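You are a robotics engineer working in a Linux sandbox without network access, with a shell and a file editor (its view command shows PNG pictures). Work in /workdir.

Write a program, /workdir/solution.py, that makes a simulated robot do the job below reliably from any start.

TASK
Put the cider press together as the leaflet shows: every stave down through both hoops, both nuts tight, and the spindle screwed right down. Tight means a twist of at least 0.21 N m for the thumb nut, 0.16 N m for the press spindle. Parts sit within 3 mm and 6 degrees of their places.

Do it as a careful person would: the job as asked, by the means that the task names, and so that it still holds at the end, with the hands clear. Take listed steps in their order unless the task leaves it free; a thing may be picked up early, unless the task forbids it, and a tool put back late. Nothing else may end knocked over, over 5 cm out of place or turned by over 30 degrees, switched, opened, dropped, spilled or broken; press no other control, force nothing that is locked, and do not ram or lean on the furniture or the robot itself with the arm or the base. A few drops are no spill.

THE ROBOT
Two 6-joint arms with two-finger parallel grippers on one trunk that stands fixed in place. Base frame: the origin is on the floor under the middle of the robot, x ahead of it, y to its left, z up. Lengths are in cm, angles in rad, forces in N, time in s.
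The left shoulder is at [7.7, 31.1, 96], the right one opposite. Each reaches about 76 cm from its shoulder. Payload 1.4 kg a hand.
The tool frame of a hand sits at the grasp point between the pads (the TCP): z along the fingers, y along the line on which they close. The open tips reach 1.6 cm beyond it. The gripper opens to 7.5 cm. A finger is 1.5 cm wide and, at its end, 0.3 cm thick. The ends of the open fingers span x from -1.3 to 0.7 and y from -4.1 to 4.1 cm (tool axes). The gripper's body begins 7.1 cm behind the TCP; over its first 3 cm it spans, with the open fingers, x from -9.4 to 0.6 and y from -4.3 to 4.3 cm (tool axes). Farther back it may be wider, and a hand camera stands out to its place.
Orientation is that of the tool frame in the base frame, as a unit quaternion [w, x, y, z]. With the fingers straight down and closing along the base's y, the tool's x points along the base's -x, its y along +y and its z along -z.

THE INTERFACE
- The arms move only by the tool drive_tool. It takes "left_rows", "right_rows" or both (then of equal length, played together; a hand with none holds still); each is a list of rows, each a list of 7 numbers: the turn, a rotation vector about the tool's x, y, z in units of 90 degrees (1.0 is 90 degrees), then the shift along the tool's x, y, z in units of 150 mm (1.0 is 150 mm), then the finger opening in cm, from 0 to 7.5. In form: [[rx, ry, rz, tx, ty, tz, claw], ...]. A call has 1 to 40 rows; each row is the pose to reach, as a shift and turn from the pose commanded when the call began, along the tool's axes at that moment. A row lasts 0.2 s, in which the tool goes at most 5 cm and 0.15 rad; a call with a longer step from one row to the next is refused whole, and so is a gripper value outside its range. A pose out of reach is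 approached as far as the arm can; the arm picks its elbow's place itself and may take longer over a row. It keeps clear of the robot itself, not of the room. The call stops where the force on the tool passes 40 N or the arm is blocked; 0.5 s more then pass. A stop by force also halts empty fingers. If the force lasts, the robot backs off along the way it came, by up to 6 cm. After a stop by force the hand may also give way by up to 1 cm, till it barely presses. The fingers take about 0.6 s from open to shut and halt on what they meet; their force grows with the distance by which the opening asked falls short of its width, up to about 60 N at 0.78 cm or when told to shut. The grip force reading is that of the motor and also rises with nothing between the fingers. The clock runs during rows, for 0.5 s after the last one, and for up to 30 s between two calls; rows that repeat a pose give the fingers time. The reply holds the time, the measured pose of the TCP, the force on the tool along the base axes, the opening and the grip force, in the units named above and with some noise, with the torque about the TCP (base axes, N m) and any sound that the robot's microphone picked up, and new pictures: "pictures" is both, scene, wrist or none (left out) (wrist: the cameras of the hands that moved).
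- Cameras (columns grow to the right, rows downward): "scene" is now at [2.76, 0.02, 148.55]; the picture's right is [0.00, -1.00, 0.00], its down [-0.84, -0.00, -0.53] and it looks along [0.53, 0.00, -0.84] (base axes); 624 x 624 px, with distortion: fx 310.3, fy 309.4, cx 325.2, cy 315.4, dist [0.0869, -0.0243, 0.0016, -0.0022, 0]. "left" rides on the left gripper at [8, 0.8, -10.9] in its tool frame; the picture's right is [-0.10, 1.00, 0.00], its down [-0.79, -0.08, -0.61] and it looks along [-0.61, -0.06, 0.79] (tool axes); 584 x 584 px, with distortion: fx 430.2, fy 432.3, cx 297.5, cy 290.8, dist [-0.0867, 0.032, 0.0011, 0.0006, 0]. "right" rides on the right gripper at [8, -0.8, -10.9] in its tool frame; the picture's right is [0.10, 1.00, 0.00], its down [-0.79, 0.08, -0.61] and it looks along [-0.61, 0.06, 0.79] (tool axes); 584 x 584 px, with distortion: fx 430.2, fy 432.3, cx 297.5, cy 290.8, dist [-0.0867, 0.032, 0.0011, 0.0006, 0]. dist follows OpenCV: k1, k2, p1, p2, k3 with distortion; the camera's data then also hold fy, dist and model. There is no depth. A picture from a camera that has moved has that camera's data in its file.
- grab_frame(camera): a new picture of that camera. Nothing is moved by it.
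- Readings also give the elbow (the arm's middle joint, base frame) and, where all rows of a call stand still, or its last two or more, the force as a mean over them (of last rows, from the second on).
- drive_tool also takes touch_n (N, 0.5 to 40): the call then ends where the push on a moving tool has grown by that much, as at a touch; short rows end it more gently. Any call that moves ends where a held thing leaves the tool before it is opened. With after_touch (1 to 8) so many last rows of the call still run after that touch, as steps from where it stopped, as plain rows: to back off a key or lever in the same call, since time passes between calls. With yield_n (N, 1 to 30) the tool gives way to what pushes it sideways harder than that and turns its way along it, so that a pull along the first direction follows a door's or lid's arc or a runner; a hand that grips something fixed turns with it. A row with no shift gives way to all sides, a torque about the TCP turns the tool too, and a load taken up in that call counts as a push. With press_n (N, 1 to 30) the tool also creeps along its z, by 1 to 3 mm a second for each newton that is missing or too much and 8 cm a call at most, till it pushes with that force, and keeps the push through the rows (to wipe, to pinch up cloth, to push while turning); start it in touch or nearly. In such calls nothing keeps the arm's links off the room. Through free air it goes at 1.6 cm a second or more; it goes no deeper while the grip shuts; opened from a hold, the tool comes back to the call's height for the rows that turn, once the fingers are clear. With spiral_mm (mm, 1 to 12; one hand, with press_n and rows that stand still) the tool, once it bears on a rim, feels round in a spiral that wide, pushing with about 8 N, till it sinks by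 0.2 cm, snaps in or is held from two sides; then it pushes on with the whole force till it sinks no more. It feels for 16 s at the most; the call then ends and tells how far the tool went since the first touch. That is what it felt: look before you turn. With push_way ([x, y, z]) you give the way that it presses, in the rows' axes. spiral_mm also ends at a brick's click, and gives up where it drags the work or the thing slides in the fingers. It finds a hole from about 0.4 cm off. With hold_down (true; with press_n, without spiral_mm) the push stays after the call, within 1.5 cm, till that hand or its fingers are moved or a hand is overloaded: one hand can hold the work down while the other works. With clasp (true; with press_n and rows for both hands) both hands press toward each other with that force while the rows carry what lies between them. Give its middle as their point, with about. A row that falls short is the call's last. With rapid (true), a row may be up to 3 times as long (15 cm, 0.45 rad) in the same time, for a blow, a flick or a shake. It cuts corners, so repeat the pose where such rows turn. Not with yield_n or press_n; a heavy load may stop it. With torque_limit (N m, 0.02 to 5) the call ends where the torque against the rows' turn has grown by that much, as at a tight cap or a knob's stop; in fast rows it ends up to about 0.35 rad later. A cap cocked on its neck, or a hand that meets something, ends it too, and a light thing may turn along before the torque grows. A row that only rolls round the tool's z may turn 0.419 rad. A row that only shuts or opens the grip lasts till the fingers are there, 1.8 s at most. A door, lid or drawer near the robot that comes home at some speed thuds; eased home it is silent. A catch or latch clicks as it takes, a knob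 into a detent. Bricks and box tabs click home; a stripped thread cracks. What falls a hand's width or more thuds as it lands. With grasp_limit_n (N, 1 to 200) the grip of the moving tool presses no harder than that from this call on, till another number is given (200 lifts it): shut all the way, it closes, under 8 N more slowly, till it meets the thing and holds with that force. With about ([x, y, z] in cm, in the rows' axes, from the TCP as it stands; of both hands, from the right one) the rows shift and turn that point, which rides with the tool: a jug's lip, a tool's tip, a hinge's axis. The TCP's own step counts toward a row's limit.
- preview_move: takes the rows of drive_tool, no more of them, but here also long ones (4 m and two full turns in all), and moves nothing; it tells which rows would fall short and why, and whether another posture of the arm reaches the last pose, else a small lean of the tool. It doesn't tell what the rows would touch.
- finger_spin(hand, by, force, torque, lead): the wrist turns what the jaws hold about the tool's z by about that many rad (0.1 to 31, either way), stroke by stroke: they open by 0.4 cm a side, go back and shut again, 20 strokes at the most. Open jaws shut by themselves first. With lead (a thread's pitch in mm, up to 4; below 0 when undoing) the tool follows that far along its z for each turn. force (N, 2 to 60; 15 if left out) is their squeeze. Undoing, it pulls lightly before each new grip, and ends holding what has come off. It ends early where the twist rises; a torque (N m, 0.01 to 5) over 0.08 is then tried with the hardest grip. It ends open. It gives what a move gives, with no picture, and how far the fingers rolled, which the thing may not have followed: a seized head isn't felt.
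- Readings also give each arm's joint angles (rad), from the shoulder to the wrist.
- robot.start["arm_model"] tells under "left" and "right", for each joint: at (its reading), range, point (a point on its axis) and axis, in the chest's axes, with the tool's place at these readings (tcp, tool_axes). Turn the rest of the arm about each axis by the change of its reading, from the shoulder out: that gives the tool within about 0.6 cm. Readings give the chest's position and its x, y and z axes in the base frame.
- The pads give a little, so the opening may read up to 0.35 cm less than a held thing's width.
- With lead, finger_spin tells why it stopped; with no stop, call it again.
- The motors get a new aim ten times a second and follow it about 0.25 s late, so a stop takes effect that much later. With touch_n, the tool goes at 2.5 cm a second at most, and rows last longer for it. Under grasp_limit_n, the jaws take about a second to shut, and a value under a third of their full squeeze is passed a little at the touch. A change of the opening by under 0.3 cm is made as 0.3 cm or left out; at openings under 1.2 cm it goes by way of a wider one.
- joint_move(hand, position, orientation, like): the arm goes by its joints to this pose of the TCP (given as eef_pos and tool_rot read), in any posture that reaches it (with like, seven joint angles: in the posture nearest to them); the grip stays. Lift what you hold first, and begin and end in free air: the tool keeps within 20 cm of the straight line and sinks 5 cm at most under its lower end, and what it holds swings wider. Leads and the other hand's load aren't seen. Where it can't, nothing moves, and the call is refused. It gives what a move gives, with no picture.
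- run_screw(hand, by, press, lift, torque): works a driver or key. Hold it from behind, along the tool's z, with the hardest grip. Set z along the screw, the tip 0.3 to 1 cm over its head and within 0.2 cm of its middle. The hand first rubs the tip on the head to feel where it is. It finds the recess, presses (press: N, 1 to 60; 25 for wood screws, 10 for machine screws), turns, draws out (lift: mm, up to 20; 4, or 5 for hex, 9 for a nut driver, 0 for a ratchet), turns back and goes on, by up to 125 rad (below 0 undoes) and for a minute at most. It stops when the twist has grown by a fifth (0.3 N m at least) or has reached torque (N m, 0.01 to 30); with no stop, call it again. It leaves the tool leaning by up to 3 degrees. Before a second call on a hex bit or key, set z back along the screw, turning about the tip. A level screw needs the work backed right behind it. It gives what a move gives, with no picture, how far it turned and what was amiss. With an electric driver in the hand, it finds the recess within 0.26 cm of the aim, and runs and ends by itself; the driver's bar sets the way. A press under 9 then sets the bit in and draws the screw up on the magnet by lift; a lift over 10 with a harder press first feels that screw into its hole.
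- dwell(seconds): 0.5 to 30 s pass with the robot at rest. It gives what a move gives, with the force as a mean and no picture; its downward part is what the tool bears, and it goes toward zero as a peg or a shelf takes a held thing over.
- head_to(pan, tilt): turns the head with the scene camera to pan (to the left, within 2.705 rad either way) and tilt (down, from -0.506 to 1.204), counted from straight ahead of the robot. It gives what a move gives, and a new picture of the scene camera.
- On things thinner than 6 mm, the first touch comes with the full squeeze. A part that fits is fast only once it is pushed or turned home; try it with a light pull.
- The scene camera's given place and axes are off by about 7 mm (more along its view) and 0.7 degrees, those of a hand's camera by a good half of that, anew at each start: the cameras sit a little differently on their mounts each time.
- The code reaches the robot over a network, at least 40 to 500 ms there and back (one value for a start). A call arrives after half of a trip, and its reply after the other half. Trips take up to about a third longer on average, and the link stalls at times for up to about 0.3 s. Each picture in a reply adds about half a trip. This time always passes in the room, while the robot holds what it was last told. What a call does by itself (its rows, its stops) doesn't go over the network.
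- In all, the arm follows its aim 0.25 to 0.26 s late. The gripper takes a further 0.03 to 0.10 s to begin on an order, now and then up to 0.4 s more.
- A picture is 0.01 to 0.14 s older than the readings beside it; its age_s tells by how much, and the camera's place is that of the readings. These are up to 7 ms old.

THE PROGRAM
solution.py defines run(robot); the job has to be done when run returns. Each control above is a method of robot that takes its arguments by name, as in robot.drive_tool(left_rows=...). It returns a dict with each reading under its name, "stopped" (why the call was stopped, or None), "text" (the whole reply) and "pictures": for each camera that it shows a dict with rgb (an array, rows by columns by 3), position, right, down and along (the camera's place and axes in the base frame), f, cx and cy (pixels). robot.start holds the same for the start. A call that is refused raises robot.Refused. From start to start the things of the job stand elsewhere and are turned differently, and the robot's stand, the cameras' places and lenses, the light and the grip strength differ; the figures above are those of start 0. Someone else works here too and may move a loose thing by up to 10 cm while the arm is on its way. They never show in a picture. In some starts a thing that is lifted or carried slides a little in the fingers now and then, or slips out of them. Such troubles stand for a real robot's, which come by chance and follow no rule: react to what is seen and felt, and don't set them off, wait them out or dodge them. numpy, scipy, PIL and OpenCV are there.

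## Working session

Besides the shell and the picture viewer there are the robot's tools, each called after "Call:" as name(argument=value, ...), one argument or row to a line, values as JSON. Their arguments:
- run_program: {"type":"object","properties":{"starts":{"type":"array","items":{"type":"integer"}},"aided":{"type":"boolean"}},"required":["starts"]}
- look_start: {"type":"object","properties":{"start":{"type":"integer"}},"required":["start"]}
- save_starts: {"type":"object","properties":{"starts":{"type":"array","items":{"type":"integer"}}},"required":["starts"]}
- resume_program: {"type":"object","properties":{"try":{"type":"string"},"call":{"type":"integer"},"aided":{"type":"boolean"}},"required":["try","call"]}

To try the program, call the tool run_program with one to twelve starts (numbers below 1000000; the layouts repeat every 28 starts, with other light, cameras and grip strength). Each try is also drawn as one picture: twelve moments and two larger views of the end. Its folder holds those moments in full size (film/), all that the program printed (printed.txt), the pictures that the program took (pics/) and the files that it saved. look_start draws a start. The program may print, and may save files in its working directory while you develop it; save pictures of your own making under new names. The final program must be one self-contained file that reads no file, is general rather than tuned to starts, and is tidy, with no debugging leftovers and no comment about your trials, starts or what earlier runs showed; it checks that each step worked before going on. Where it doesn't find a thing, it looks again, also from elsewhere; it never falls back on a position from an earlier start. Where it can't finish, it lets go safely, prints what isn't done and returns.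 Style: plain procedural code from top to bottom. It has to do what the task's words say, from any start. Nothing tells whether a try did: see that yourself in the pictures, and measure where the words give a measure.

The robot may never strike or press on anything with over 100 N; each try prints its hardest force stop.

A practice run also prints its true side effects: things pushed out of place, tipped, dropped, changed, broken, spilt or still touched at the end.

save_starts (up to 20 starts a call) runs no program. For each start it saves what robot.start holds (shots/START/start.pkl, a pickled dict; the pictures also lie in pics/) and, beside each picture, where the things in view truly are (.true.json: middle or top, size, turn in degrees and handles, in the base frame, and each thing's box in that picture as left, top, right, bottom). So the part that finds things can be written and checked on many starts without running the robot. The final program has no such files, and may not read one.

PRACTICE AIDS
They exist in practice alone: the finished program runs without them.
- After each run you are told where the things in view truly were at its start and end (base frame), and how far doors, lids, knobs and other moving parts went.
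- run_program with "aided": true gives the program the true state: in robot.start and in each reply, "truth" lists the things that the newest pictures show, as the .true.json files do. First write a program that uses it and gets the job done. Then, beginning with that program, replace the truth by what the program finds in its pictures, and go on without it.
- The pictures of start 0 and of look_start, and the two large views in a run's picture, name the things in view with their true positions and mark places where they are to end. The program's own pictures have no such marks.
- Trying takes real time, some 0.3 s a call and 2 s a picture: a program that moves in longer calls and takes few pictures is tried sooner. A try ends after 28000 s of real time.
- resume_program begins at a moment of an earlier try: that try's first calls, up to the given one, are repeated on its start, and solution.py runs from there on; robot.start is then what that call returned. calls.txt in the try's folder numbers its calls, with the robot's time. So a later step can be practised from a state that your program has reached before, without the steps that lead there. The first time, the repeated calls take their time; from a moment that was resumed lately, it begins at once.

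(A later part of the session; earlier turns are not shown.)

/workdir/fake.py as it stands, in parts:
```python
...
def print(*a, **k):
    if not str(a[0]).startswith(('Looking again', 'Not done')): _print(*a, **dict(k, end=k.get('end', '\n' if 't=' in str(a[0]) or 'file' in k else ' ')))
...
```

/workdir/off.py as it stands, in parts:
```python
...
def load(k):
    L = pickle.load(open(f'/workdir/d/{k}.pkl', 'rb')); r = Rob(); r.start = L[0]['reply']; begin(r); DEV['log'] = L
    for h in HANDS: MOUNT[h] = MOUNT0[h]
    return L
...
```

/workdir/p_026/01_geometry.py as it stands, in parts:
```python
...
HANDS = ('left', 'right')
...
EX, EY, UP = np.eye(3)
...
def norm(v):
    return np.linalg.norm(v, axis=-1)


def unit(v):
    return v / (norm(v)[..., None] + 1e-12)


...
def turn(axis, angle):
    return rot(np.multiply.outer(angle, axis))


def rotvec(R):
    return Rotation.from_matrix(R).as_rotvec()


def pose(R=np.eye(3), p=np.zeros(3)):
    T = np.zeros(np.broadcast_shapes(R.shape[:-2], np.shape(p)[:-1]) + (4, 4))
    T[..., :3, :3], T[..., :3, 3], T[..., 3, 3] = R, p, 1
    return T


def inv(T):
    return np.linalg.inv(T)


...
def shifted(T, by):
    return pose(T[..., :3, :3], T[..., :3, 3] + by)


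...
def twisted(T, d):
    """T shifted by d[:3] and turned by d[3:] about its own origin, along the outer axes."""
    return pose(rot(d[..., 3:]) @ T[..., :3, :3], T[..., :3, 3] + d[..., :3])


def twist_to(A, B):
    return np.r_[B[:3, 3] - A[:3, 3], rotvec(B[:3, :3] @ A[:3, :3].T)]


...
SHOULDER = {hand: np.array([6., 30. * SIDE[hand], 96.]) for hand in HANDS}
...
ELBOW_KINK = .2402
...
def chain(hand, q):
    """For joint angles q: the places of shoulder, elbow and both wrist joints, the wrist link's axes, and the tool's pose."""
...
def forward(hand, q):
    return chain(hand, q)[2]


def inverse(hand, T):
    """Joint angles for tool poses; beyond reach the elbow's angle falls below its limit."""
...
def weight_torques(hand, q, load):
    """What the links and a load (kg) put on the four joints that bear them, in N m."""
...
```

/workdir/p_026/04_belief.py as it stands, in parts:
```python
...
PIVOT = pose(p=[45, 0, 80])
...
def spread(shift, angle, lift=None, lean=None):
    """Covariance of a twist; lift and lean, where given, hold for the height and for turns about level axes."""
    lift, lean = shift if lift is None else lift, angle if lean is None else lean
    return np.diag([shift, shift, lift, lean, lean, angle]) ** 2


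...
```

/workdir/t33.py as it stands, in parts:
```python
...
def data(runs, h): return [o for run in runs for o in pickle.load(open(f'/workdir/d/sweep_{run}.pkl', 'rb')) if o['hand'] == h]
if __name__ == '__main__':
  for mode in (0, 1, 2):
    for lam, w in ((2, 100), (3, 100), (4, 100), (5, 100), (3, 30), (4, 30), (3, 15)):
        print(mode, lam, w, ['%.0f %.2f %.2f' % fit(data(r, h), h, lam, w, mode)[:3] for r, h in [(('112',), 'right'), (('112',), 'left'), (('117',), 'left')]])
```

```bash
cd /workdir; cat p/x9.py; cat lib.py; cat t31.py | head -40; ls d | head -30
```

```text
def run(robot):
    robot = Spy(robot); begin(robot); DEV['save'] = False
    survey(); park(); cam = scan(0.); truth = DEV['last_truth']; snapshot('survey')
    log = []; rng = np.random.default_rng(1)
    targets = np.array([pivot(t) for t in THINGS if t['kind'] in ('pan', 'rack', 'hoop') and not t['lost']])
    for hand in HANDS:
        n = 40000
        q = np.c_[rng.uniform(-1.4, 1.4, n), rng.uniform(-.6, 1.4, n), np.where(rng.random(n) < .6, rng.uniform(.46, 1.3, n), rng.uniform(1.3, 2.3, n)), rng.uniform(-.6, 1.45, n), rng.uniform(-1, 1, n), rng.uniform(-1.7, 1.7, n)]
        T = forward(hand, q); C = T @ MOUNT[hand]
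        P = np.einsum('nkj,nji->nki', targets - C[:, None, :3, 3], C[:, :3, :3])
        good = ((P[..., 2] > 14) & (P[..., 2] < 42) & (np.abs(P[..., 0] / P[..., 2]) < .35) & (np.abs(P[..., 1] / P[..., 2] + .2) < .25)).any(1) & (ease(hand, T) > .03) & (T[:, 2, 3] > 82) & (np.abs(T[:, 2, 1]) < .6)
        i = np.flatnonzero(good)[:1500]; i = i[clearance(hand, T[i], 7.5, obstacles(), partner=as_partner(OTHER[hand])) > 2.9]
        bins = np.digitize(q[i, 2], [.6, .75, .9, 1.1, 1.4, 1.8]); i = np.concatenate([i[bins == b][:6] for b in range(7)])
        left = list(i); at = inverse(hand, tool(hand))
        while left:
            k = min(left, key=lambda k: norm(q[k] - at)); left.remove(k); at = q[k]
            if travel(hand, T[k], 7.5):
                r = robot.grab_frame(camera=hand); log.append(dict(hand=hand, read=NOW['reading'][hand], picture=r['pictures'][hand], truth=r.get('truth')))
        park()
    pickle.dump(dict(log=log, truth=truth), open('log.pkl', 'wb'))
    print(len(log))
# exec this to get the program's functions for offline work
import os, sys, glob
os.makedirs('/workdir/f', exist_ok=True); os.chdir('/workdir/f')
exec(''.join(open(f).read() for f in sorted(glob.glob('/workdir/p/0*.py'))) + open('/workdir/p/dev.py').read() + open('/workdir/map.py').read())
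DEV.update(out=sys.stdout, save=False)
def load_views(path):
    d = pickle.load(open(path, 'rb')); NOW.update(d['NOW'], reply=d['reply']); STATE[:] = d['STATE']; COV[:] = d['COV']; THINGS[:] = d['THINGS']; MOUNT.update(d['MOUNT']); DEV['last_truth'] = d['truth']
    cams = []
    for c in d['cams']:
        rgb = c['rgb'].astype(np.float32); planes = np.dstack([rgb.mean(2), rgb[..., 0] - rgb[..., 1], rgb[..., 2] - rgb[..., 1]])
        c = dict(c, rgb=rgb, planes=cv2.GaussianBlur(planes, (0, 0), .7)); T, blind = c['T'], c['blind']
        global camera_pose
        keep = camera_pose; camera_pose = lambda cam: T; add_colours(c); camera_pose = keep; c['blind'] = blind; cams.append(c)
    return THINGS[d['index']], cams
def load_snap(path):
    d = pickle.load(open(path, 'rb')); NOW.update(d['NOW']); STATE[:] = d['STATE']; COV[:] = d['COV']; THINGS[:] = d['THINGS']; MOUNT.update(d['MOUNT'])
    return d.get('seats') or NOW.get('seats')
src = open('t25.py').read().split("if __name__")[0]
exec(src)
for run in ('112', '117', '121', '140'):
  for h in HANDS:
    d = [o for o in pickle.load(open(f'/workdir/d/sweep_{run}.pkl', 'rb')) if o['hand'] == h]
    q = inverse(h, np.array([o['read'] for o in d])); T = np.array([o['cam'] @ inv(o['mount']) for o in d])
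    f = lambda x: forward(h, q + np.r_[x[0], 0, 0, x[1:4]])
    r = least_squares(lambda x: rotvec(T[:, :3, :3] @ np.swapaxes(f(x)[:, :3, :3], 1, 2)).ravel(), np.zeros(4))
    F = f(r.x); B = turn(UP, q[:, 0]); R = np.array([o['read'] for o in d]); bent = q[:, 2] > 1.3
    c, rms, mx, p = fit(d, h, ['base', 'zeros', 'give', 'tool'])
    print(run, h, len(d), np.degrees(r.x).round(1), 'rot rms', np.degrees(np.sqrt((r.fun ** 2).mean())).round(2), 'effect', (F - R)[bent, :3, 3].mean(0).round(1), 'rest bent', (T - F)[bent, :3, 3].mean(0).round(1), (T - F)[bent, :3, 3].std(0).round(1), 'straight', (T - F)[q[:, 2] < .75, :3, 3].mean(0).round(1), 'fit %.2f %.2f' % (rms, mx))
0.pkl
1.pkl
10.pkl
11.pkl
12.pkl
13.pkl
14.pkl
15.pkl
16.pkl
17.pkl
18.pkl
19.pkl
2.pkl
20.pkl
21.pkl
22.pkl
23.pkl
24.pkl
25.pkl
26.pkl
27.pkl
3.pkl
4.pkl
5.pkl
6.pkl
7.pkl
8.pkl
9.pkl
a.txt
b.txt
```

```bash
cd /workdir; cat fake.py; cat p/dev.py; cat fk.sh ev.sh mk.sh
```

```text
# kinematic stand-in for the robot: no pictures, perfect tracking. usage: python fake.py layouts...
import os, sys, glob
os.chdir('/workdir/f')
exec(''.join(open(f).read() for f in sorted(glob.glob('/workdir/p/0*.py'))) + open('/workdir/p/dev.py').read() + open('/workdir/map.py').read())
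SLIP = float(os.environ.get('SLIP', 0)); SEED = int(os.environ.get('SEED', 0))
class Refused(Exception): pass
class Fake:
    Refused = Refused
    def __init__(self, k):
        self.start = pickle.load(open(f'/workdir/shots/{k}/start.pkl', 'rb')); self.r = dict(self.start); self.t = 0
        self.T = {h: pose(Rotation.from_quat(np.roll(self.start[h + '_tool_rot'], -1)).as_matrix(), self.start[h + '_eef_pos']) for h in HANDS}
    def drive_tool(self, **k):
        r = dict(self.r); r['stopped'] = None; f = 3 if k.get('rapid') else 1
        for h in HANDS:
            rows = np.array(k.get(h + '_rows', []))
            if not len(rows): continue
            assert len(rows) <= 40 and 0 <= rows[0, 6] <= 7.5
            D = np.concatenate([np.eye(4)[None], pose(rot(rows[:, :3] * np.pi / 2), rows[:, 3:6] * 15)])
            assert norm(np.diff(D[:, :3, 3], axis=0)).max() <= 5 * f and norm(rotvec(D[1:, :3, :3] @ np.swapaxes(D[:-1, :3, :3], 1, 2))).max() <= .15 * f
            T = self.T[h] @ D; s = slack(inverse(h, T[1:])).min()
            if s < -.01: trace('FAKE out of reach', h, s, sys._getframe(3).f_code.co_name, sys._getframe(4).f_code.co_name)
            slip = held(h) and sys._getframe(3).f_code.co_name == 'travel' and RNG.random() < SLIP
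            if slip: T = T[:RNG.integers(2, len(T) + 1)]; held(h)['fell'] = True; r['stopped'] = 'left the tool'
            self.T[h] = T[-1]; r[h + '_eef_pos'] = T[-1, :3, 3]; r[h + '_tool_rot'] = np.roll(Rotation.from_matrix(T[-1, :3, :3]).as_quat(), 1)
            r[h + '_gripper_width'] = rows[-1, 6] if rows[-1, 6] > 0 else (DEV.get('across', 0) - .1) * (not slip); n = len(rows)
            r[h + '_ft_torque'] = [0, 0, .5 * (k.get('grasp_limit_n', 0) > 20)]
        self.t += .2 * n + .7; r['time_s'] = self.t; self.r = r; return r
    def grab_frame(self, camera): self.t += .3; return self.start
def see(cams, teams, company=()):
    group = [t for team, _ in [*teams, (company, 0)] for t in team]
    for t in group: t.update(worth=.6, points=50)
    return True
def review(cam): return cam
def scan(towards): return dict(name='scene')
def spot(thing, cams, any_way):
    if thing.pop('fell', False):
        ways = RESTS[thing['kind']]; room = known_room()
        for k in range(3000):
            p = pivot(thing) * [1, 1, 0] + RNG.normal(0, 3 + k / 200, 3) * [1, 1, 0]; p[2] = floor_under(p[None])[0]
            T = resting(thing['kind'], ways[RNG.integers(len(ways)) * (thing['kind'] != 'hoop')], p, RNG.uniform(0, 6.3)); P = carried(T, SKIN[thing['kind']])
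            if gaps(P, 0., room).min() > -.1 and inland(P).min() > 0: break
        thing['T'] = T; trace('FELL', thing['kind'], T[:3, 3], 'tilt', np.degrees(np.arccos(T[2, 2])), 'gap', gaps(P + UP, 0., room).min())
    elif thing['was']: thing['on'] = thing['was'][1]
    for t in with_riders(thing): t['lost'] = False
    return True
_print = print
def print(*a, **k):
    if not str(a[0]).startswith(('Looking again', 'Not done')): _print(*a, **dict(k, end=k.get('end', '\n' if 't=' in str(a[0]) or 'file' in k else ' ')))
def snapshot(tag):
    DEV['seats'] = NOW['seats'] or DEV.get('seats')
    trace('STAGE', tag, 'cpu %.0f' % (time.process_time() - DEV['cpu']))
    if tag in ('survey', 'pan', 'end'): DEV['maps'].append(draw_map(THINGS, NOW['table'])[:300, 45:465].copy())
def snap(name): DEV['snaps'] += 1; return dict(name=name, T=tool(name) @ MOUNT[name])
_grasp, _screw = grasp, screw
def grasp(thing, plan): DEV['across'] = plan['across']; return _grasp(thing, plan)
def screw(thing, tighten): DEV['across'] = THREAD[thing['kind']]['across']; return _screw(thing, tighten)
def survey():
    TH, NOW['table'], NOW['walls'] = pickle.load(open(f'/workdir/d/things{K}.pkl', 'rb')); THINGS[:] = TH
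    for t in THINGS: t.setdefault('was', None); t['tries'] = 0
    THINGS[:] = [t for t in THINGS if not t['lost']]
    park()
for K in map(int, sys.argv[1:]):
    DEV.update(n=0, snaps=0, out=open(f'fake{K}.txt', 'w'), cpu=time.process_time(), maps=[])
    print(K, end=' '); RNG = np.random.default_rng(K + 100 * SEED); RANDOM = np.random.default_rng(SEED)
    try: run(Fake(K))
    except Exception: import traceback; traceback.print_exc()
    L = open(f'fake{K}.txt').read()
    print('   t=%.0f calls=%d pics=%d cpu=%.0f' % (NOW['reply']['time_s'], DEV['n'], DEV['snaps'], time.process_time() - DEV['cpu']), 'awk %.1f' % awkwardness(of_kind('pan')[0]['T']), 'drags', L.count('DRAG '), 'fetch', L.count('FETCH'), 'relays', [l.split()[3] for l in L.splitlines() if 'RELAY' in l], 'minworth %.2f' % min([float(l.split()[5]) for l in L.splitlines() if 'PLAN' in l] + [9]), 'drops', [l.split()[7][:3] for l in L.splitlines() if 'PLAN stave' in l and l.split()[7] != '0.00'], 'strokes', [l.split()[5][:-3] for l in L.splitlines() if 'STROKES' in l], 'fell', [l.split()[3] for l in L.splitlines() if 'FELL' in l], 'reach', L.count('FAKE'), flush=True)
    pickle.dump(dict(n=0, NOW={k: v for k, v in NOW.items() if k != 'robot'}, STATE=STATE, COV=COV, THINGS=THINGS, MOUNT=MOUNT, seats=DEV.get('seats')), open(f'end{K}.pkl', 'wb'))
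    im = np.hstack((DEV['maps'] * 3)[:3]); cv2.putText(im, str(K), (5, 25), 0, .8, (0, 0, 0), 2); cv2.imwrite(f'/workdir/v/fake{K}.png', im)


import pickle, time, os, sys
np.set_printoptions(precision=2, suppress=True, linewidth=200, formatter={'float': lambda x: '%.2f' % x})
DEV = dict(n=0, t0=time.time(), truth={}, pics=[], save=True, out=open('out.txt', 'a'))
NAMES = {'press pan': 'pan', 'hoop frame': 'hoop', 'stave': 'stave', 'wooden plunger': 'plunger', 'crossbeam': 'beam', 'spacer sleeve': 'sleeve', 'thumb nut': 'nut', 'press spindle': 'spindle'}
MIDDLE = dict(pan=[0, -1.4, 9], hoop=[0, 0, 3.1], stave=[0, 0, 4.5], plunger=[0, 0, 5.25], beam=[0, 0, 1.15], sleeve=[0, 0, 2.8], nut=[0, 0, .8], spindle=[0, 0, 4.05])
def fmt(a):
    if isinstance(a, (float, np.floating)): return '%.2f' % a
    if isinstance(a, (tuple, list)): return '(' + ' '.join(fmt(x) for x in a) + ')'
    return str(a)
def trace(*a):
    print('[%d %.0f]' % (DEV['n'], NOW['reply']['time_s']), *map(fmt, a), file=DEV['out'], flush=True)
def trace_play(commands, reply, stopped, options):
    if stopped: trace('STOP', list(commands), stopped[:150], [reply[h + '_wrist_force'] for h in commands])
def trace_match(cams, edges, w, shift): DEV['match'] = cams, edges, w, shift
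def overlay(cam, edge, w, shift):
    im = cv2.resize(cam['rgb'][..., ::-1].astype(np.uint8), None, fx=2, fy=2, interpolation=cv2.INTER_CUBIC)
    for p, wi in zip((edge['uv'] + edge['n'] * shift[:, None] + .5) * 2 - .5, w):
        cv2.circle(im, (int(p[0] * 16), int(p[1] * 16)), 18, (255, 80, 0) if wi > .25 else (0, 255, 255), -1, cv2.LINE_AA, 4)
    return im if cam['name'] == 'scene' else im[::-1, ::-1]
def trace_see(cams, group, points, worth, u):
    DEV['fits'] = DEV.get('fits', 0) + 1
    trace('  see%d' % DEV['fits'], '+'.join(c['name'][0] for c in cams), ' '.join('%s:%d/%.2f' % (t['kind'][:3], n, w) for t, n, w in zip(group, points, worth) if n or t is group[0]), '|u|=%.1f' % norm(u))
    if DEV['save'] and points.sum():
        _, edges, w, shift = DEV['match']; cut = np.cumsum([len(e['uv']) for e in edges])[:-1]
        os.makedirs('o', exist_ok=True)
        cv2.imwrite('o/%03d.jpg' % DEV['fits'], np.hstack([overlay(*a) for a in zip(cams, edges, np.split(w, cut), np.split(shift, cut))]), [cv2.IMWRITE_JPEG_QUALITY, 80])
def truth_of(thing):
    c = carried(where(thing), [MIDDLE.get(thing['kind'], [0, 0, 0])])[0]
    cand = [t for t in DEV.get('last_truth', []) if NAMES.get(t['name']) == thing['kind']]
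    if cand:
        t = min(cand, key=lambda t: norm(np.array(t['centre']) - c)); return np.array(t['centre']) - c, t.get('tilt')
def trace_belief(group):
    t = truth_of(group[0])
    if t and group[0]['kind'] != 'pan':
        p = truth_of(of_kind('pan')[0]); trace('    truth-belief', group[0]['kind'], t[0], 'tilt', t[1], 'pan', p and p[0])
class Spy:
    def __init__(self, robot): self.robot, self.start, self.Refused = robot, robot.start, robot.Refused; DEV['last_truth'] = robot.start.get('truth', [])
    def __getattr__(self, name):
        def call(**k):
            DEV['n'] += 1; r = getattr(self.robot, name)(**k)
            if r.get('truth'): DEV['last_truth'] = r['truth']
            extra = {a: b for a, b in r.items() if 'sound' in a or 'heard' in a or 'micro' in a}
            if extra: trace('SOUND', extra)
            for a in r:
                if a not in DEV.setdefault('keys', set(self.start)): DEV['keys'].add(a); trace('newkey', a, str(r[a])[:80])
            return r
        return call
def snapshot(tag):
    pickle.dump(dict(n=DEV['n'], NOW={k: v for k, v in NOW.items() if k != 'robot'}, STATE=STATE, COV=COV, THINGS=THINGS, MOUNT=MOUNT), open('snap_%s.pkl' % tag, 'wb'))
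    trace('SNAPSHOT', tag, 'call', DEV['n'], 'real %.0f cpu %.0f' % (time.time() - DEV['t0'], time.process_time()))
def restore(robot, path):
    d = pickle.load(open(path, 'rb')); NOW.update(d['NOW'], robot=robot); STATE[:] = d['STATE']; COV[:] = d['COV']; THINGS[:] = d['THINGS']; MOUNT.update(d['MOUNT']); DEV['n'] = d['n']
def trace_arms():
    for h in HANDS:
        x = STATE[AT[h]]; d = np.degrees
        trace(h, 'base', x[:3], d(x[3:6]), 'zeros', d(x[ZEROS]), 'give', d(x[GIVE]), 'tool', x[TOOL][:3], d(x[TOOL][3:]), 'mount', MOUNT[h][:3, 3])
def trace_spot(kind, T, like, edges, propped, gap, possible):
    DEV.setdefault('spots', []).append((kind, T, like, edges, propped, possible)); trace('    spot', kind, carried(T, [MIDDLE.get(kind, [0, 0, 0])])[0], 'yaw %.0f tilt %.0f' % (np.degrees(heading(T[:3, 0])), np.degrees(np.arccos(np.clip(T[2, 2], -1, 1)))), like, edges, 'P' * propped, gap, '' if possible else 'no')
def trace_views(thing, cams, any_way):
    if any_way and DEV['save']:
        DEV['views'] = DEV.get('views', 0) + 1; trace('  VIEWS', DEV['views'], thing['kind'], [c['name'] for c in cams], [(t['centre'], t.get('tilt')) for t in DEV.get('last_truth', []) if NAMES.get(t['name']) == thing['kind'] and (thing['kind'] != 'stave' or t.get('tilt', 0) > 3)])
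        pickle.dump(dict(cams=[{k: v.astype(np.uint8) if k == 'rgb' else v for k, v in c.items() if k not in ('planes', 'looks', 'signs')} for c in cams], index=[t is thing for t in THINGS].index(True), truth=DEV.get('last_truth'),
                         NOW={k: v for k, v in NOW.items() if k not in ('robot', 'reply')}, reply={k: v for k, v in NOW['reply'].items() if k != 'pictures'}, STATE=STATE, COV=COV, THINGS=THINGS, MOUNT=MOUNT), open('views%d.pkl' % DEV['views'], 'wb'))
def trace_robot(robot): return Spy(robot)
def trace_stage(tag, seats):
    NOW['seats'] = seats; snapshot(tag)
    if tag == 'end':
        for t in THINGS:
            if t['seat']: trace('final', t['kind'], misfit(t, t['seat']))
        trace('undone', undone())
def trace_trouble():
    import traceback; trace('TROUBLE', traceback.format_exc())
def resync(robot, path):
    restore(robot, path)
    for t in THINGS: t.setdefault('tries', 0)
    take_readings(robot.start)
    for h in HANDS: NOW['command'][h] = NOW['reading'][h]; NOW['calm'][h] = 0; NOW['opening'][h] = max(width(h), .1); fade(h, 0.)
    return NOW['seats']
def attempt(f):
    try: f()
    except (RuntimeError, InterruptedError) as e: print('Stopped', e); trace_trouble()
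    park(); trace_stage('end', NOW['seats'])
#!/bin/bash
# fk.sh layouts... : fake on two cores
cd /workdir; export OMP_NUM_THREADS=1
printf '%s\n' "$@" | xargs -P 2 -I{} sh -c 'timeout 900 python fake.py {} > /tmp/fk_{}.txt 2>&1; cat /tmp/fk_{}.txt | tr -d "\n" | cut -c1-330; echo'
#!/bin/bash
# ev.sh run : the main events of a run
grep -E "SNAPSHOT|SLIPPED|RELAY|FETCH|STOP|refuted|TROUBLE|not feasible|SEATED.*False|DRAG |VIEWS|SOUND" /workdir/runs/$1/out.txt | cut -c1-${2:-150}
#!/bin/bash
# mk.sh files... : practice build
cd /workdir; cat p/0*.py p/dev.py "$@" > solution.py; python -c "import ast;ast.parse(open('solution.py').read())"; python -m pyflakes solution.py 2>/dev/null | head
```

```bash
cd /workdir; cat > t34.py <<'EOF'
exec(open('lib.py').read())
from scipy.optimize import least_squares
def data(runs, h): return [o for run in runs for o in pickle.load(open(f'/workdir/d/sweep_{run}.pkl', 'rb')) if o['hand'] == h]
def make(mode, k0=.75, pw=2):
    sig = np.r_[[3] * 3, [.003] * 3, .015, .015, .015, .08, .08, .08, .003, .006, .01, .015, [.1] * 3, [.004] * 3, [.8 * ('r' in mode), .8 * ('z' in mode), .8 * ('t' in mode)]]
    if 'L' in mode: sig[6:9] = .08
    def model(h, q, p):
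        dq = p[6:12] + np.insert((p[12:16] + [.001, .0095, .0145, .0145]) * weight_torques(h, q, 0.), [0, 4], 0, -1)
        T = twisted(PIVOT, p[:6]) @ inv(PIVOT) @ forward(h, q + dq) @ twisted(np.eye(4), p[16:22])
        pts = chain(h, q)[0]; rad = turn(UP, q[:, 0])[:, :, 0]; tan = turn(UP, q[:, 0])[:, :, 1]; u = unit(pts[:, 2] - pts[:, 0])
        f = np.exp(-((q[:, 2] - ELBOW_KINK) / k0) ** pw)[:, None]
        s = f * (p[22] * rad + p[23] * UP + p[24] * tan)
        if 'c' in mode: s = s - f * (rad @ p[:3])[:, None] * rad
        if 'u' in mode: s = s - f * (u @ p[:3])[:, None] * u
        return shifted(T, s)
    return model, sig
def fit(d, h, model, sig):
    q = inverse(h, np.array([o['read'] for o in d])); C = np.array([o['cam'] for o in d]); M = d[0]['mount']
    W = np.array([np.linalg.cholesky(inv(inv(o['info'] + np.eye(6)) + spread(.04, .0012))).T for o in d])
    def err(x):
        T = model(h, q, x * sig) @ M
        return np.c_[C[:, :3, 3] - T[:, :3, 3], rotvec(C[:, :3, :3] @ np.swapaxes(T[:, :3, :3], 1, 2))]
    r = least_squares(lambda x: np.r_[(W @ err(x)[..., None]).ravel(), x], np.zeros(len(sig)), loss='soft_l1', f_scale=2)
    e = err(r.x); return r.cost, np.sqrt((e[:, :3] ** 2).sum(1).mean()), norm(e[:, :3]).max(), r.x * sig, e, q
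SETS = [(r, h) for r in (('112',), ('117',), ('121',)) for h in HANDS]
if __name__ == '__main__':
    for mode in ('', 'L', 'c', 'u', 'rz', 'crz', 'urz', 'crzt'):
        print('%5s' % mode, ['%.0f %.2f %.2f' % fit(data(r, h), h, *make(mode))[:3] for r, h in SETS], flush=True)
EOF
OMP_NUM_THREADS=1 python t34.py
```

```text
      ['411 0.33 0.92', '846 0.58 1.26', '398 0.33 0.94', '258 0.19 0.43', '200 0.15 0.34', '354 0.21 0.48']
    L ['411 0.33 0.91', '843 0.58 1.25', '397 0.33 0.94', '258 0.19 0.43', '199 0.15 0.34', '354 0.22 0.48']
    c ['404 0.24 0.57', '755 0.46 1.03', '454 0.29 0.68', '397 0.26 0.52', '271 0.19 0.45', '486 0.30 0.71']
    u ['399 0.23 0.45', '819 0.49 1.05', '492 0.29 0.80', '482 0.31 0.71', '289 0.18 0.48', '534 0.30 0.68']
   rz ['355 0.27 0.71', '763 0.48 0.94', '390 0.32 0.91', '253 0.19 0.39', '198 0.15 0.36', '342 0.20 0.43']
  crz ['294 0.19 0.33', '661 0.43 1.04', '345 0.23 0.69', '255 0.18 0.36', '198 0.14 0.35', '330 0.20 0.41']
  urz ['329 0.22 0.52', '722 0.45 1.01', '361 0.24 0.71', '262 0.20 0.42', '208 0.15 0.36', '332 0.21 0.46']
 crzt ['290 0.19 0.37', '592 0.40 1.05', '337 0.23 0.64', '252 0.18 0.37', '196 0.14 0.34', '326 0.19 0.35']
```

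```bash
cd /workdir; cat > t35.py <<'EOF'
exec(open('lib.py').read())
import glob
for f in ['/workdir/runs/006_start22/log.pkl'] + sorted(glob.glob('/workdir/runs/01[2-4]_start*/log.pkl'))[:3]:
    L = pickle.load(open(f, 'rb'))
    print(f, type(L), len(L), list(L[0].keys())[:30] if isinstance(L[0], dict) else type(L[0]))
    for l in L[::3]:
        r = l.get('reply', l) if isinstance(l, dict) else [x for x in l if isinstance(x, dict)][0]
        for h in HANDS:
            if h + '_eef_pos' not in r: continue
            key = [k for k in r if k.startswith(h + '_joint')][0]
            T = pose(Rotation.from_quat(np.roll(r[h + '_tool_rot'], -1)).as_matrix(), r[h + '_eef_pos']); q = np.delete(r[key], 2)
            print(h, np.degrees(q).round(0), np.degrees(inverse(h, T) - q).round(2), twist_to(forward(h, q), T)[:3])
EOF
OMP_NUM_THREADS=1 python t35.py | head -60
```

```text
/workdir/runs/006_start22/log.pkl <class 'list'> 46 ['tag', 'r', 'cmd']
/workdir/runs/012_start28/log.pkl <class 'list'> 12 ['name', 'picture', 'truth', 'reply']
left [-34.00 4.00 92.00 84.00 90.00 -33.00] [67.08 -0.06 0.08 -0.05 -90.73 66.85] [7.85 43.98 -19.17]
right [-33.00 5.00 100.00 75.00 91.00 -32.00] [-0.03 0.02 -0.12 0.10 -90.08 -0.09] [7.71 11.80 -19.08]
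left [-54.00 -8.00 100.00 58.00 90.00 -0.00] [108.74 0.01 0.00 -0.01 -90.08 0.71] [18.25 53.68 -14.53]
right [-54.00 -8.00 101.00 58.00 90.00 0.00] [-0.01 -0.01 -0.08 0.03 -90.01 -0.05] [18.21 3.01 -14.52]
left [-23.00 -3.00 86.00 70.00 90.00 -0.00] [46.22 -0.06 0.03 -0.00 -89.70 0.49] [13.33 36.65 -14.85]
right [-54.00 -8.00 100.00 58.00 90.00 0.00] [0.01 -0.05 0.05 -0.02 -89.89 -0.00] [18.20 3.00 -14.55]
left [-54.00 -3.00 87.00 70.00 90.00 0.00] [108.14 -0.11 0.09 0.05 -90.45 -0.02] [17.75 53.67 -14.93]
right [6.00 -4.00 87.00 70.00 91.00 1.00] [0.00 -0.01 0.02 0.00 -89.99 0.01] [5.76 17.19 -14.99]
/workdir/runs/012_start29/log.pkl <class 'list'> 12 ['name', 'picture', 'truth', 'reply']
left [-37.00 4.00 100.00 75.00 90.00 -37.00] [73.82 0.01 0.01 0.13 -90.78 73.59] [8.39 46.19 -19.37]
right [43.00 15.00 88.00 78.00 90.00 43.00] [-0.01 -0.02 -0.05 -0.05 -90.02 -0.01] [-13.32 14.40 -13.61]
left [-55.00 -8.00 100.00 58.00 90.00 -0.00] [109.26 -0.06 0.12 -0.08 -89.58 0.86] [18.27 53.90 -14.48]
right [-54.00 -8.00 101.00 58.00 90.00 1.00] [0.05 -0.07 0.05 -0.11 -90.01 -0.05] [18.27 3.11 -14.49]
left [-23.00 -3.00 87.00 70.00 90.00 0.00] [45.22 -0.11 0.10 -0.04 -90.79 -0.56] [13.24 36.34 -14.94]
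right [-54.00 -8.00 101.00 58.00 90.00 1.00] [-0.06 -0.00 0.01 -0.07 -90.01 -0.04] [18.23 3.09 -14.50]
left [-54.00 -3.00 87.00 70.00 91.00 0.00] [108.08 0.08 -0.10 -0.00 -91.16 -0.82] [17.82 53.74 -14.99]
right [6.00 -4.00 87.00 70.00 90.00 -0.00] [0.02 0.07 0.01 0.04 -89.97 0.04] [5.78 17.22 -14.99]
/workdir/runs/012_start30/log.pkl <class 'list'> 12 ['name', 'picture', 'truth', 'reply']
left [-33.00 5.00 100.00 75.00 90.00 -32.00] [65.21 -0.03 0.06 -0.04 -90.86 64.75] [7.64 43.70 -19.10]
right [-34.00 5.00 100.00 75.00 90.00 -34.00] [-0.14 -0.06 -0.01 0.10 -90.10 -0.02] [7.89 11.56 -19.16]
left [-55.00 -8.00 101.00 58.00 90.00 -0.00] [109.23 -0.14 0.07 -0.09 -89.53 0.55] [18.31 53.70 -14.39]
right [-54.00 -8.00 101.00 58.00 90.00 -0.00] [0.03 -0.02 0.01 0.01 -89.91 0.05] [18.27 3.05 -14.49]
left [-23.00 -3.00 86.00 70.00 90.00 0.00] [45.75 0.01 -0.03 0.09 -90.23 -0.31] [13.34 36.55 -14.89]
right [-54.00 -8.00 101.00 58.00 90.00 -0.00] [0.09 -0.05 -0.05 -0.01 -89.91 0.04] [18.29 3.05 -14.45]
left [-54.00 -3.00 87.00 70.00 90.00 0.00] [108.16 -0.08 0.09 -0.03 -90.88 -0.43] [17.77 53.85 -14.96]
right [6.00 -3.00 87.00 70.00 90.00 -0.00] [0.13 0.02 -0.08 0.01 -89.90 0.09] [5.79 17.31 -14.87]
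```

```bash
cd /workdir; cat > t36.py <<'EOF'
exec(open('t34.py').read().split("if __name__")[0])
for run, h in ((('112', '140'), 'right'), (('117',), 'left')):
    d = data(run[:1], h)
    c, rms, mx, p, e, q = fit(d, h, *make('crzt'))
    print(run, h, p[:3], np.degrees(p[6:12]), p[22:])
    T = np.array([o['cam'] @ inv(o['mount']) for o in d]); dq = np.degrees(inverse(h, T) - q)
    B = turn(UP, q[:, 0]); er = np.einsum('nji,nj->ni', B, e[:, :3]); ea = np.degrees(np.einsum('nji,nj->ni', B, e[:, 3:]))
    dp = np.einsum('nji,nj->ni', B, (T - forward(h, q + np.r_[0, 0, 0, p[9:12]]))[:, :3, 3])
    for i in np.argsort(q[:, 2]):
        print('%5.0f%5.0f%5.0f%5.0f%5.0f%5.0f' % tuple(np.degrees(q[i])), '|%6.1f%6.1f%6.1f%6.1f%6.1f%6.1f' % tuple(dq[i]), '|%6.2f%6.2f%6.2f' % tuple(dp[i]), '|%6.2f%6.2f%6.2f' % tuple(er[i]), '|%5.1f%5.1f%5.1f' % tuple(ea[i]))
EOF
OMP_NUM_THREADS=1 python t36.py
```

```text
('112', '140') right [-2.46 0.50 0.08] [-0.59 -1.73 0.33 -4.54 0.08 -0.83] [-0.43 -0.70 -0.65]
   45   77   24   49   49   71 |   0.6  -4.4  10.8 -10.5   0.2  -0.5 | -0.53  0.66 -0.85 |  0.12 -0.53 -0.07 |  0.3  0.1 -0.0
   54   74   24   55    8   96 |   0.8  -3.6   9.0  -9.6   0.2  -0.6 | -0.53  0.84 -0.88 |  0.26 -0.62  0.18 |  0.7  0.2  0.3
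   24   66   29   67   20  -14 |   0.3  -5.4  12.2 -11.9   0.0  -0.8 | -0.57  0.33 -0.70 |  0.05 -0.32 -0.27 |  0.5 -0.1  0.1
   41   56   30   84   27  -40 |   1.2  -4.8  10.4 -10.1   0.8   0.6 | -0.59  0.93 -0.56 |  0.24 -0.24 -0.08 |  0.1  0.0 -0.4
  -28   65   31   76  -31  -17 |  -0.5  -3.8   8.3  -9.1   0.0  -1.4 | -0.52 -0.44 -0.47 | -0.19  1.03 -0.05 |  0.1  0.3 -0.1
   62   62   36   76   31  -16 |   2.7  -4.0   8.6  -7.8   1.2   2.0 | -0.94  2.27 -0.38 | -0.10  0.57  0.33 |  0.0  0.0 -0.0
   47   57   37   69   43   28 |   1.6  -4.1   8.6  -8.0   1.0   1.0 | -0.91  1.35 -0.40 |  0.01 -0.08  0.10 |  0.0  0.1 -0.2
   64   65   39   69   29    8 |   2.5  -3.2   7.2  -7.3   1.2   1.8 | -0.92  2.08 -0.42 | -0.07  0.40  0.32 |  0.0  0.0 -0.1
   65   66   39   64   33    6 |   2.4  -3.0   6.9  -6.9   1.3   1.8 | -0.96  2.04 -0.40 | -0.10  0.36  0.35 |  0.0  0.0 -0.2
   43   67   40   45   46   18 |   1.1  -4.2   9.5  -9.4   1.0   0.2 | -1.02  0.99 -0.49 | -0.10 -0.26 -0.06 | -0.0 -0.2 -0.2
   60   54   40   81   14  -26 |   3.0  -3.9   7.9  -8.0   1.2   1.9 | -0.92  2.34 -0.27 |  0.02  0.57  0.33 |  0.2  0.2  0.1
   45   66   40   74   46  -65 |   1.5  -4.5  10.2  -9.3   0.9   1.4 | -1.18  1.21 -0.44 | -0.31 -0.04 -0.00 | -0.3 -0.2 -0.4
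  -27   46   43   62  -28  -62 |  -1.0  -5.6   9.8  -9.2  -0.3  -1.5 | -1.19 -0.93  0.08 | -0.26  0.46  0.15 | -0.1 -0.0 -0.3
   10   57   43   75   42  -82 |   0.2  -4.6   9.3  -9.5  -0.2  -0.7 | -1.03  0.26 -0.41 |  0.16 -0.01 -0.19 |  0.2  0.5 -0.2
   38   53   44   61  -25  -66 |   1.2  -4.4   8.9  -9.7   1.2   0.1 | -0.98  0.85 -0.40 |  0.19 -0.29 -0.09 |  0.4  0.3 -0.1
   22   64   45   43   23   40 |   0.6  -4.8  10.0 -10.1  -0.0  -0.8 | -1.16  0.61 -0.20 | -0.16 -0.13  0.02 |  0.3 -0.1  0.4
   -3   57   49   49   -4   70 |  -0.1  -3.8   7.7  -8.4   0.1  -1.0 | -1.13 -0.14 -0.25 |  0.17  0.17 -0.19 | -0.0  0.5 -0.2
   64   60   50   59   30  -70 |   2.7  -2.4   5.8  -6.7   1.5   1.7 | -0.90  2.26 -0.37 |  0.00  0.40  0.12 | -0.0  0.1 -0.1
   34   34   56   68   17  -37 |   2.7  -5.8   8.8  -7.8   2.0   1.0 | -1.78  1.78  0.26 | -0.18  0.48  0.18 | -0.3 -0.0  0.0
   15   40   58   58   -6   35 |   0.7  -6.3  10.4  -9.8   0.5  -0.7 | -1.80  0.50  0.06 | -0.15 -0.13 -0.19 |  0.1 -0.4  0.3
  -11   40   61   53  -10   16 |  -0.1  -5.9   9.1  -8.7   0.4  -0.8 | -1.75 -0.22  0.30 | -0.03  0.36  0.01 | -0.2 -0.2 -0.4
   43   45   69   40   -4   34 |   2.3  -4.2   7.3  -8.0   2.0   0.5 | -1.62  1.65 -0.04 | -0.12  0.13 -0.01 | -0.2  0.0 -0.0
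   -5   35   69   68   -4   76 |  -0.1  -5.8   8.2  -7.9   0.0  -1.2 | -1.91 -0.04  0.43 | -0.02  0.16  0.09 | -0.1 -0.0  0.1
    0   34   72   55   23   39 |   0.0  -6.0   8.4  -7.8  -0.2  -1.0 | -2.06  0.08  0.48 | -0.07 -0.08  0.13 |  0.1  0.0  0.0
   22   33   73   39   14  -27 |   1.7  -6.2   8.9  -8.1   1.6  -0.3 | -2.20  1.10  0.50 | -0.21  0.08  0.10 | -0.3 -0.3  0.1
   -1   45   85   27    8  -56 |   0.3  -5.5   8.9  -9.0   0.2  -1.0 | -2.15  0.20  0.57 | -0.14  0.05  0.16 | -0.0 -0.1  0.2
   21   37   86   23   44   79 |   1.3  -4.9   7.0  -6.7   0.7   0.2 | -1.99  1.06  0.53 | -0.00  0.02  0.08 | -0.0 -0.1 -0.0
   41   36   87   27   23   17 |   2.5  -3.8   6.2  -6.9   2.0   0.7 | -1.67  1.75  0.09 | -0.04  0.13 -0.19 | -0.2 -0.1  0.1
   61   40   88   17   39   14 |   3.1  -1.6   3.6  -5.5   2.7   1.2 | -1.02  2.26 -0.19 |  0.04  0.16 -0.30 | -0.4 -0.2 -0.1
   50   34   93   22   15  -45 |   2.7  -2.8   4.6  -6.4   2.0   0.7 | -1.30  1.88  0.09 |  0.16 -0.03 -0.10 |  0.1  0.1  0.1
    9   18  113    8   12   30 |   0.9  -5.2   6.5  -6.9   0.7  -0.7 | -2.17  0.54  0.48 |  0.05 -0.04 -0.18 | -0.1 -0.2  0.2
   41   33  114  -19  -26    6 |   2.3  -3.3   5.4  -7.4   2.8  -0.2 | -1.82  1.34  0.10 | -0.13 -0.14 -0.04 | -0.1  0.1 -0.3
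    6   25  115    6  -24  -66 |   0.3  -5.1   6.9  -7.8   0.9  -0.8 | -2.15  0.01  0.56 | -0.01 -0.27  0.03 | -0.2 -0.2 -0.1
  -27    8  117   28  -33  -68 |  -2.0  -5.2   5.2  -5.0  -1.0  -2.7 | -1.95 -1.09  0.49 |  0.13 -0.13 -0.10 |  0.1 -0.1 -0.1
   31   17  118   -6   30  -21 |   2.5  -4.4   5.2  -5.6   2.3  -0.1 | -1.97  1.47  0.51 | -0.01  0.06  0.05 | -0.2  0.2  0.1
   23   19  124    6   53   42 |   1.7  -4.5   4.8  -4.3   1.0   1.0 | -1.94  0.94  0.51 | -0.03 -0.12  0.07 | -0.1  0.3 -0.1
('117',) left [2.65 0.60 0.43] [-0.59 -0.36 0.99 4.91 0.31 -4.50] [0.89 0.04 -0.18]
  -68   61   35   48  -38  -81 |   2.0  -0.0   1.1   3.6   1.7  -1.7 | -0.21  1.73 -0.65 | -0.42  0.00  0.02 | -0.1  0.1 -0.0
  -43   53   40   70  -11  -79 |   1.9   3.5  -5.6   7.4   0.9  -2.1 |  0.42  1.65 -0.45 |  0.02  0.11 -0.11 |  0.1 -0.2  0.1
  -56   47   40   64  -17  -75 |   2.0   3.1  -5.1   7.6   1.4  -2.1 |  0.21  1.68 -0.39 |  0.03 -0.03  0.10 | -0.0  0.2  0.1
  -52   62   40   22    0  -29 |   1.7   4.5  -8.2  10.5   1.7  -3.1 |  0.19  1.70 -0.76 |  0.06  0.03  0.09 |  0.0  0.3  0.3
  -36   48   40   69  -21   88 |   1.5   3.8  -6.0   7.1   1.1  -2.5 |  0.74  1.23 -0.51 |  0.15 -0.17 -0.09 | -0.1 -0.0  0.1
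  -42   53   41   48  -32   87 |   1.8   4.3  -7.2   7.6   1.5  -2.4 |  0.78  1.65 -0.42 |  0.18  0.11  0.12 |  0.0 -0.1  0.3
  -29   53   43   62   28  -60 |   0.7   5.1  -8.9  10.7   0.5  -3.1 |  0.39  0.67 -0.43 | -0.09 -0.64 -0.02 |  0.2  0.2  0.1
  -51   53   43   74  -19  -71 |   2.1   3.2  -5.4   7.1   0.7  -1.9 |  0.42  1.74 -0.27 |  0.08  0.03  0.06 | -0.1 -0.0  0.1
  -52   54   44   75  -33  -84 |   2.2   1.4  -1.7   4.2   0.7  -1.0 |  0.28  1.82 -0.41 | -0.17  0.12 -0.06 | -0.0  0.0 -0.2
  -48   58   46   59  -29  -92 |   1.9   2.8  -4.6   6.2   1.0  -1.6 |  0.47  1.57 -0.39 |  0.01 -0.03  0.01 |  0.1 -0.1 -0.2
  -52   70   46   50  -51   64 |   1.9   2.1  -3.1   3.9   0.4  -0.5 |  0.66  1.83 -0.33 |  0.18 -0.03  0.04 |  0.4  0.3 -0.0
  -49   58   47   73  -27  -76 |   2.0   3.2  -5.5   6.8   0.4  -1.7 |  0.58  1.70 -0.25 |  0.11  0.03  0.05 | -0.0 -0.0  0.0
  -22   35   49   71    2   -9 |   1.8   4.5  -6.4   7.7   1.5  -2.4 |  0.97  1.26 -0.52 |  0.18  0.22 -0.18 | -0.2 -0.2 -0.1
  -50   46   53   51  -24  -82 |   2.1   2.0  -2.6   5.6   1.5  -2.1 |  0.30  1.75 -0.51 | -0.01  0.09 -0.02 |  0.1 -0.1  0.2
  -12   51   54   61   42   53 |   0.4   4.1  -6.7   9.3   0.3  -3.2 |  0.61  0.43 -0.44 | -0.37 -0.35 -0.00 |  0.1 -0.0 -0.1
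   -1   46   54   64   33   38 |   0.2   4.6  -7.0   8.8   0.5  -3.7 |  0.79  0.18 -0.51 | -0.33 -0.16 -0.04 |  0.1 -0.1 -0.0
  -51   52   54   42  -34   85 |   1.8   2.6  -4.3   6.2   1.4  -1.7 |  0.70  1.63 -0.33 |  0.27 -0.08  0.20 | -0.0  0.3 -0.1
  -63   47   55   74  -44  -49 |   2.2  -0.2   1.3   2.1   0.5  -0.6 | -0.00  1.79 -0.37 | -0.22 -0.10 -0.01 | -0.1  0.1 -0.2
    7   44   55   77    5  -86 |  -0.1   5.6  -8.7   9.3   1.0  -3.9 |  1.02 -0.29 -0.46 | -0.26 -0.18 -0.02 |  0.1  0.2 -0.1
  -21   47   58   62   33   21 |   1.2   4.3  -6.9   9.3   0.4  -2.6 |  0.80  1.07 -0.35 | -0.19 -0.10 -0.03 | -0.0 -0.2  0.2
  -56   41   58   61  -18   26 |   2.0   1.2  -1.0   4.9   0.8  -1.7 |  0.17  1.72 -0.43 | -0.06 -0.15 -0.06 | -0.0  0.1 -0.1
  -57   50   58   20    0   36 |   2.1   1.8  -2.8   7.4   2.0  -2.7 |  0.05  1.94 -0.61 | -0.01  0.10  0.13 | -0.2  0.1  0.1
  -57   51   59   47  -48  100 |   2.2   0.7  -0.4   2.7   1.1  -0.6 |  0.39  1.91 -0.32 |  0.01  0.04  0.12 |  0.1  0.2  0.1
  -12   31   61   65   31   33 |   1.3   5.1  -7.2   8.9   0.9  -2.6 |  1.26  1.01 -0.48 |  0.08  0.09 -0.08 | -0.1 -0.1  0.1
  -66   43   65   30  -32  -50 |   2.1   0.6   0.0   4.5   1.6  -2.2 | -0.22  1.87 -0.65 |  0.03 -0.06 -0.01 |  0.1  0.1  0.4
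  -28   27   69   49   16   -9 |   2.0   3.9  -5.4   8.1   1.3  -2.4 |  0.97  1.48 -0.35 |  0.06  0.05  0.09 |  0.0 -0.1  0.2
  -43   34   80   68  -47   97 |   2.4   1.2  -1.3   1.9   0.2   0.2 |  0.96  1.76 -0.38 |  0.03 -0.04 -0.04 |  0.1  0.0 -0.1
  -68   38   80   53  -52   64 |   2.7  -0.8   2.8  -0.2   0.2   0.5 | -0.17  2.08 -0.46 | -0.07 -0.07 -0.15 |  0.2  0.1  0.2
   -9   33   81   60   49  -84 |   1.3   6.4  -9.5  11.3   0.6  -1.4 |  1.84  0.94 -0.29 |  0.28  0.19  0.05 | -0.1  0.1 -0.0
  -11   27   83   62    8  -42 |   1.4   4.8  -6.1   7.3   0.9  -2.5 |  1.57  0.87 -0.45 |  0.02  0.10 -0.14 | -0.2 -0.1 -0.1
  -60   38   87   41  -35  -20 |   2.7   0.1   0.8   2.6   0.9  -0.5 | -0.09  2.03 -0.35 | -0.15  0.03 -0.03 | -0.1 -0.1 -0.2
  -59   26   88   30  -24  -67 |   2.4   0.9  -0.6   4.7   1.9  -1.7 |  0.01  1.69 -0.52 |  0.03 -0.22  0.04 | -0.0  0.1  0.0
  -44   22   94   24  -21   10 |   2.3   1.8  -1.8   5.1   2.1  -2.0 |  0.51  1.61 -0.45 | -0.04 -0.10  0.09 | -0.1  0.0 -0.1
   16   29   94   64   24  -86 |  -0.4   5.4  -7.4   7.6   0.9  -3.9 |  2.04 -0.38 -0.36 |  0.05 -0.02  0.02 | -0.0 -0.4 -0.2
  -57   12  103   24  -39    8 |   3.2   0.5   0.5   2.6   2.5  -0.9 |  0.07  1.98 -0.49 | -0.06 -0.01  0.05 | -0.1  0.0  0.1
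  -26    6  103   57  -27   47 |   2.6   3.2  -2.6   3.6   1.1  -1.2 |  1.39  1.39 -0.45 |  0.07 -0.02  0.01 | -0.0  0.2  0.1
   17    1  104   59   15   45 |  -0.2   5.2  -4.4   5.2   0.8  -4.3 |  1.91 -0.23 -0.50 |  0.05 -0.01  0.09 |  0.0  0.1 -0.0
  -50   31  106    3  -39  -75 |   2.6   1.3  -1.0   3.5   2.6  -1.1 |  0.43  1.68 -0.51 | -0.02 -0.10 -0.01 | -0.0 -0.1 -0.3
    6   -6  108   58    5   -4 |   0.8   4.9  -3.5   4.5   1.0  -3.5 |  1.86  0.30 -0.50 |  0.03 -0.01  0.03 |  0.1 -0.0  0.2
  -15    1  116   46  -23  -54 |   2.0   4.1  -3.3   3.9   1.5  -1.8 |  1.59  0.86 -0.47 |  0.03 -0.05  0.02 | -0.0  0.0 -0.1
    6  -13  121   47    5  -76 |   1.0   5.2  -3.0   3.8   1.5  -3.1 |  1.80  0.21 -0.58 | -0.04  0.04 -0.01 |  0.0 -0.0 -0.1
  -56    3  126   68  -40   46 |   5.2  -0.2   0.6  -0.1  -1.5   2.5 |  0.38  2.21 -0.36 |  0.01  0.01 -0.04 | -0.1  0.1  0.1
```

```bash
cd /workdir; cat > t37.py <<'EOF'
exec(open('t34.py').read().split("if __name__")[0])
def jac(h, q):
    points, wrist, T = chain(h, q); y = wrist[..., 1]
    axes = np.stack([0 * y + UP, y, y, y, wrist[..., 0], T[..., :3, 2]], -2); at = np.concatenate([SHOULDER[h] + 0 * points[..., :1, :], points, points[..., 3:, :]], -2)
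    return np.concatenate([np.cross(axes, T[..., None, :3, 3] - at), axes], -1)
def make(order, lam=0., at=0, w=100, base=.1):
    sig = np.r_[[base] * 3, [.003] * 3, .015, .015, .015, .08, .08, .08, .003, .006, .01, .015, [.1] * 3, [.004] * 3, 3, 3, 3, .1]
    def model(h, q, p):
        dq = p[6:12] + np.insert((p[12:16] + [.001, .0095, .0145, .0145]) * weight_torques(h, q, 0.), [0, 4], 0, -1)
        def comp(qq):
            J = jac(h, qq) * np.r_[1, 1, 1, w, w, w]
            k = (J @ np.linalg.solve(np.swapaxes(J, -1, -2) @ J + (lam ** 2 + 1e-9) * np.eye(6), np.broadcast_to(np.r_[p[22:25], 0, 0, 0], q.shape)[..., None]))[..., 0]
            return k * np.minimum(1, (.2 + p[25]) / (np.linalg.norm(k, order, axis=-1, keepdims=True) + 1e-9))
        k = comp(q + dq * (at > 0))
        for _ in range(4 * (at > 1)): k = .5 * k + .5 * comp(q + dq + k)
        return twisted(PIVOT, p[:6]) @ inv(PIVOT) @ forward(h, q + dq + k) @ twisted(np.eye(4), p[16:22])
    return model, sig
if __name__ == '__main__':
  for args in ((2, 0, 0), (np.inf, 0, 0), (2, 0, 2), (np.inf, 0, 2), (np.inf, 1, 0), (np.inf, 2, 0)):
    R = [fit(data(r, h), h, *make(*args)) for r, h in SETS]
    print(args, ['%.0f %.2f %.2f cap %.3f' % (*r[:3], .2 + r[3][25]) for r in R], flush=True)
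EOF
OMP_NUM_THREADS=1 python t37.py
```

```text
(2, 0, 0) ['252 0.18 0.42 cap 0.268', '298 0.18 0.32 cap 0.149', '197 0.14 0.37 cap 0.279', '262 0.19 0.42 cap 0.259', '200 0.15 0.37 cap 0.200', '272 0.17 0.31 cap 0.208']
(inf, 0, 0) ['251 0.18 0.41 cap 0.247', '300 0.18 0.33 cap 0.115', '196 0.14 0.37 cap 0.216', '262 0.19 0.42 cap 0.209', '200 0.15 0.37 cap 0.200', '272 0.17 0.31 cap 0.170']
(2, 0, 2) ['323 0.22 0.63 cap 0.131', '313 0.20 0.49 cap 0.136', '289 0.19 0.44 cap 0.187', '274 0.19 0.43 cap 0.063', '204 0.15 0.32 cap 0.128', '276 0.17 0.27 cap 0.179']
(inf, 0, 2) ['328 0.22 0.60 cap 0.098', '312 0.20 0.50 cap 0.104', '283 0.19 0.45 cap 0.139', '264 0.19 0.37 cap 0.114', '204 0.14 0.32 cap 0.098', '276 0.17 0.27 cap 0.140']
(inf, 1, 0) ['244 0.17 0.39 cap 0.206', '299 0.18 0.36 cap 0.119', '199 0.15 0.38 cap 0.206', '263 0.19 0.43 cap 0.200', '200 0.15 0.38 cap 0.200', '276 0.17 0.31 cap 0.156']
(inf, 2, 0) ['235 0.16 0.35 cap 0.162', '342 0.21 0.46 cap 0.122', '213 0.15 0.38 cap 0.179', '266 0.19 0.44 cap 0.200', '203 0.15 0.38 cap 0.200', '291 0.18 0.33 cap 0.126']
```

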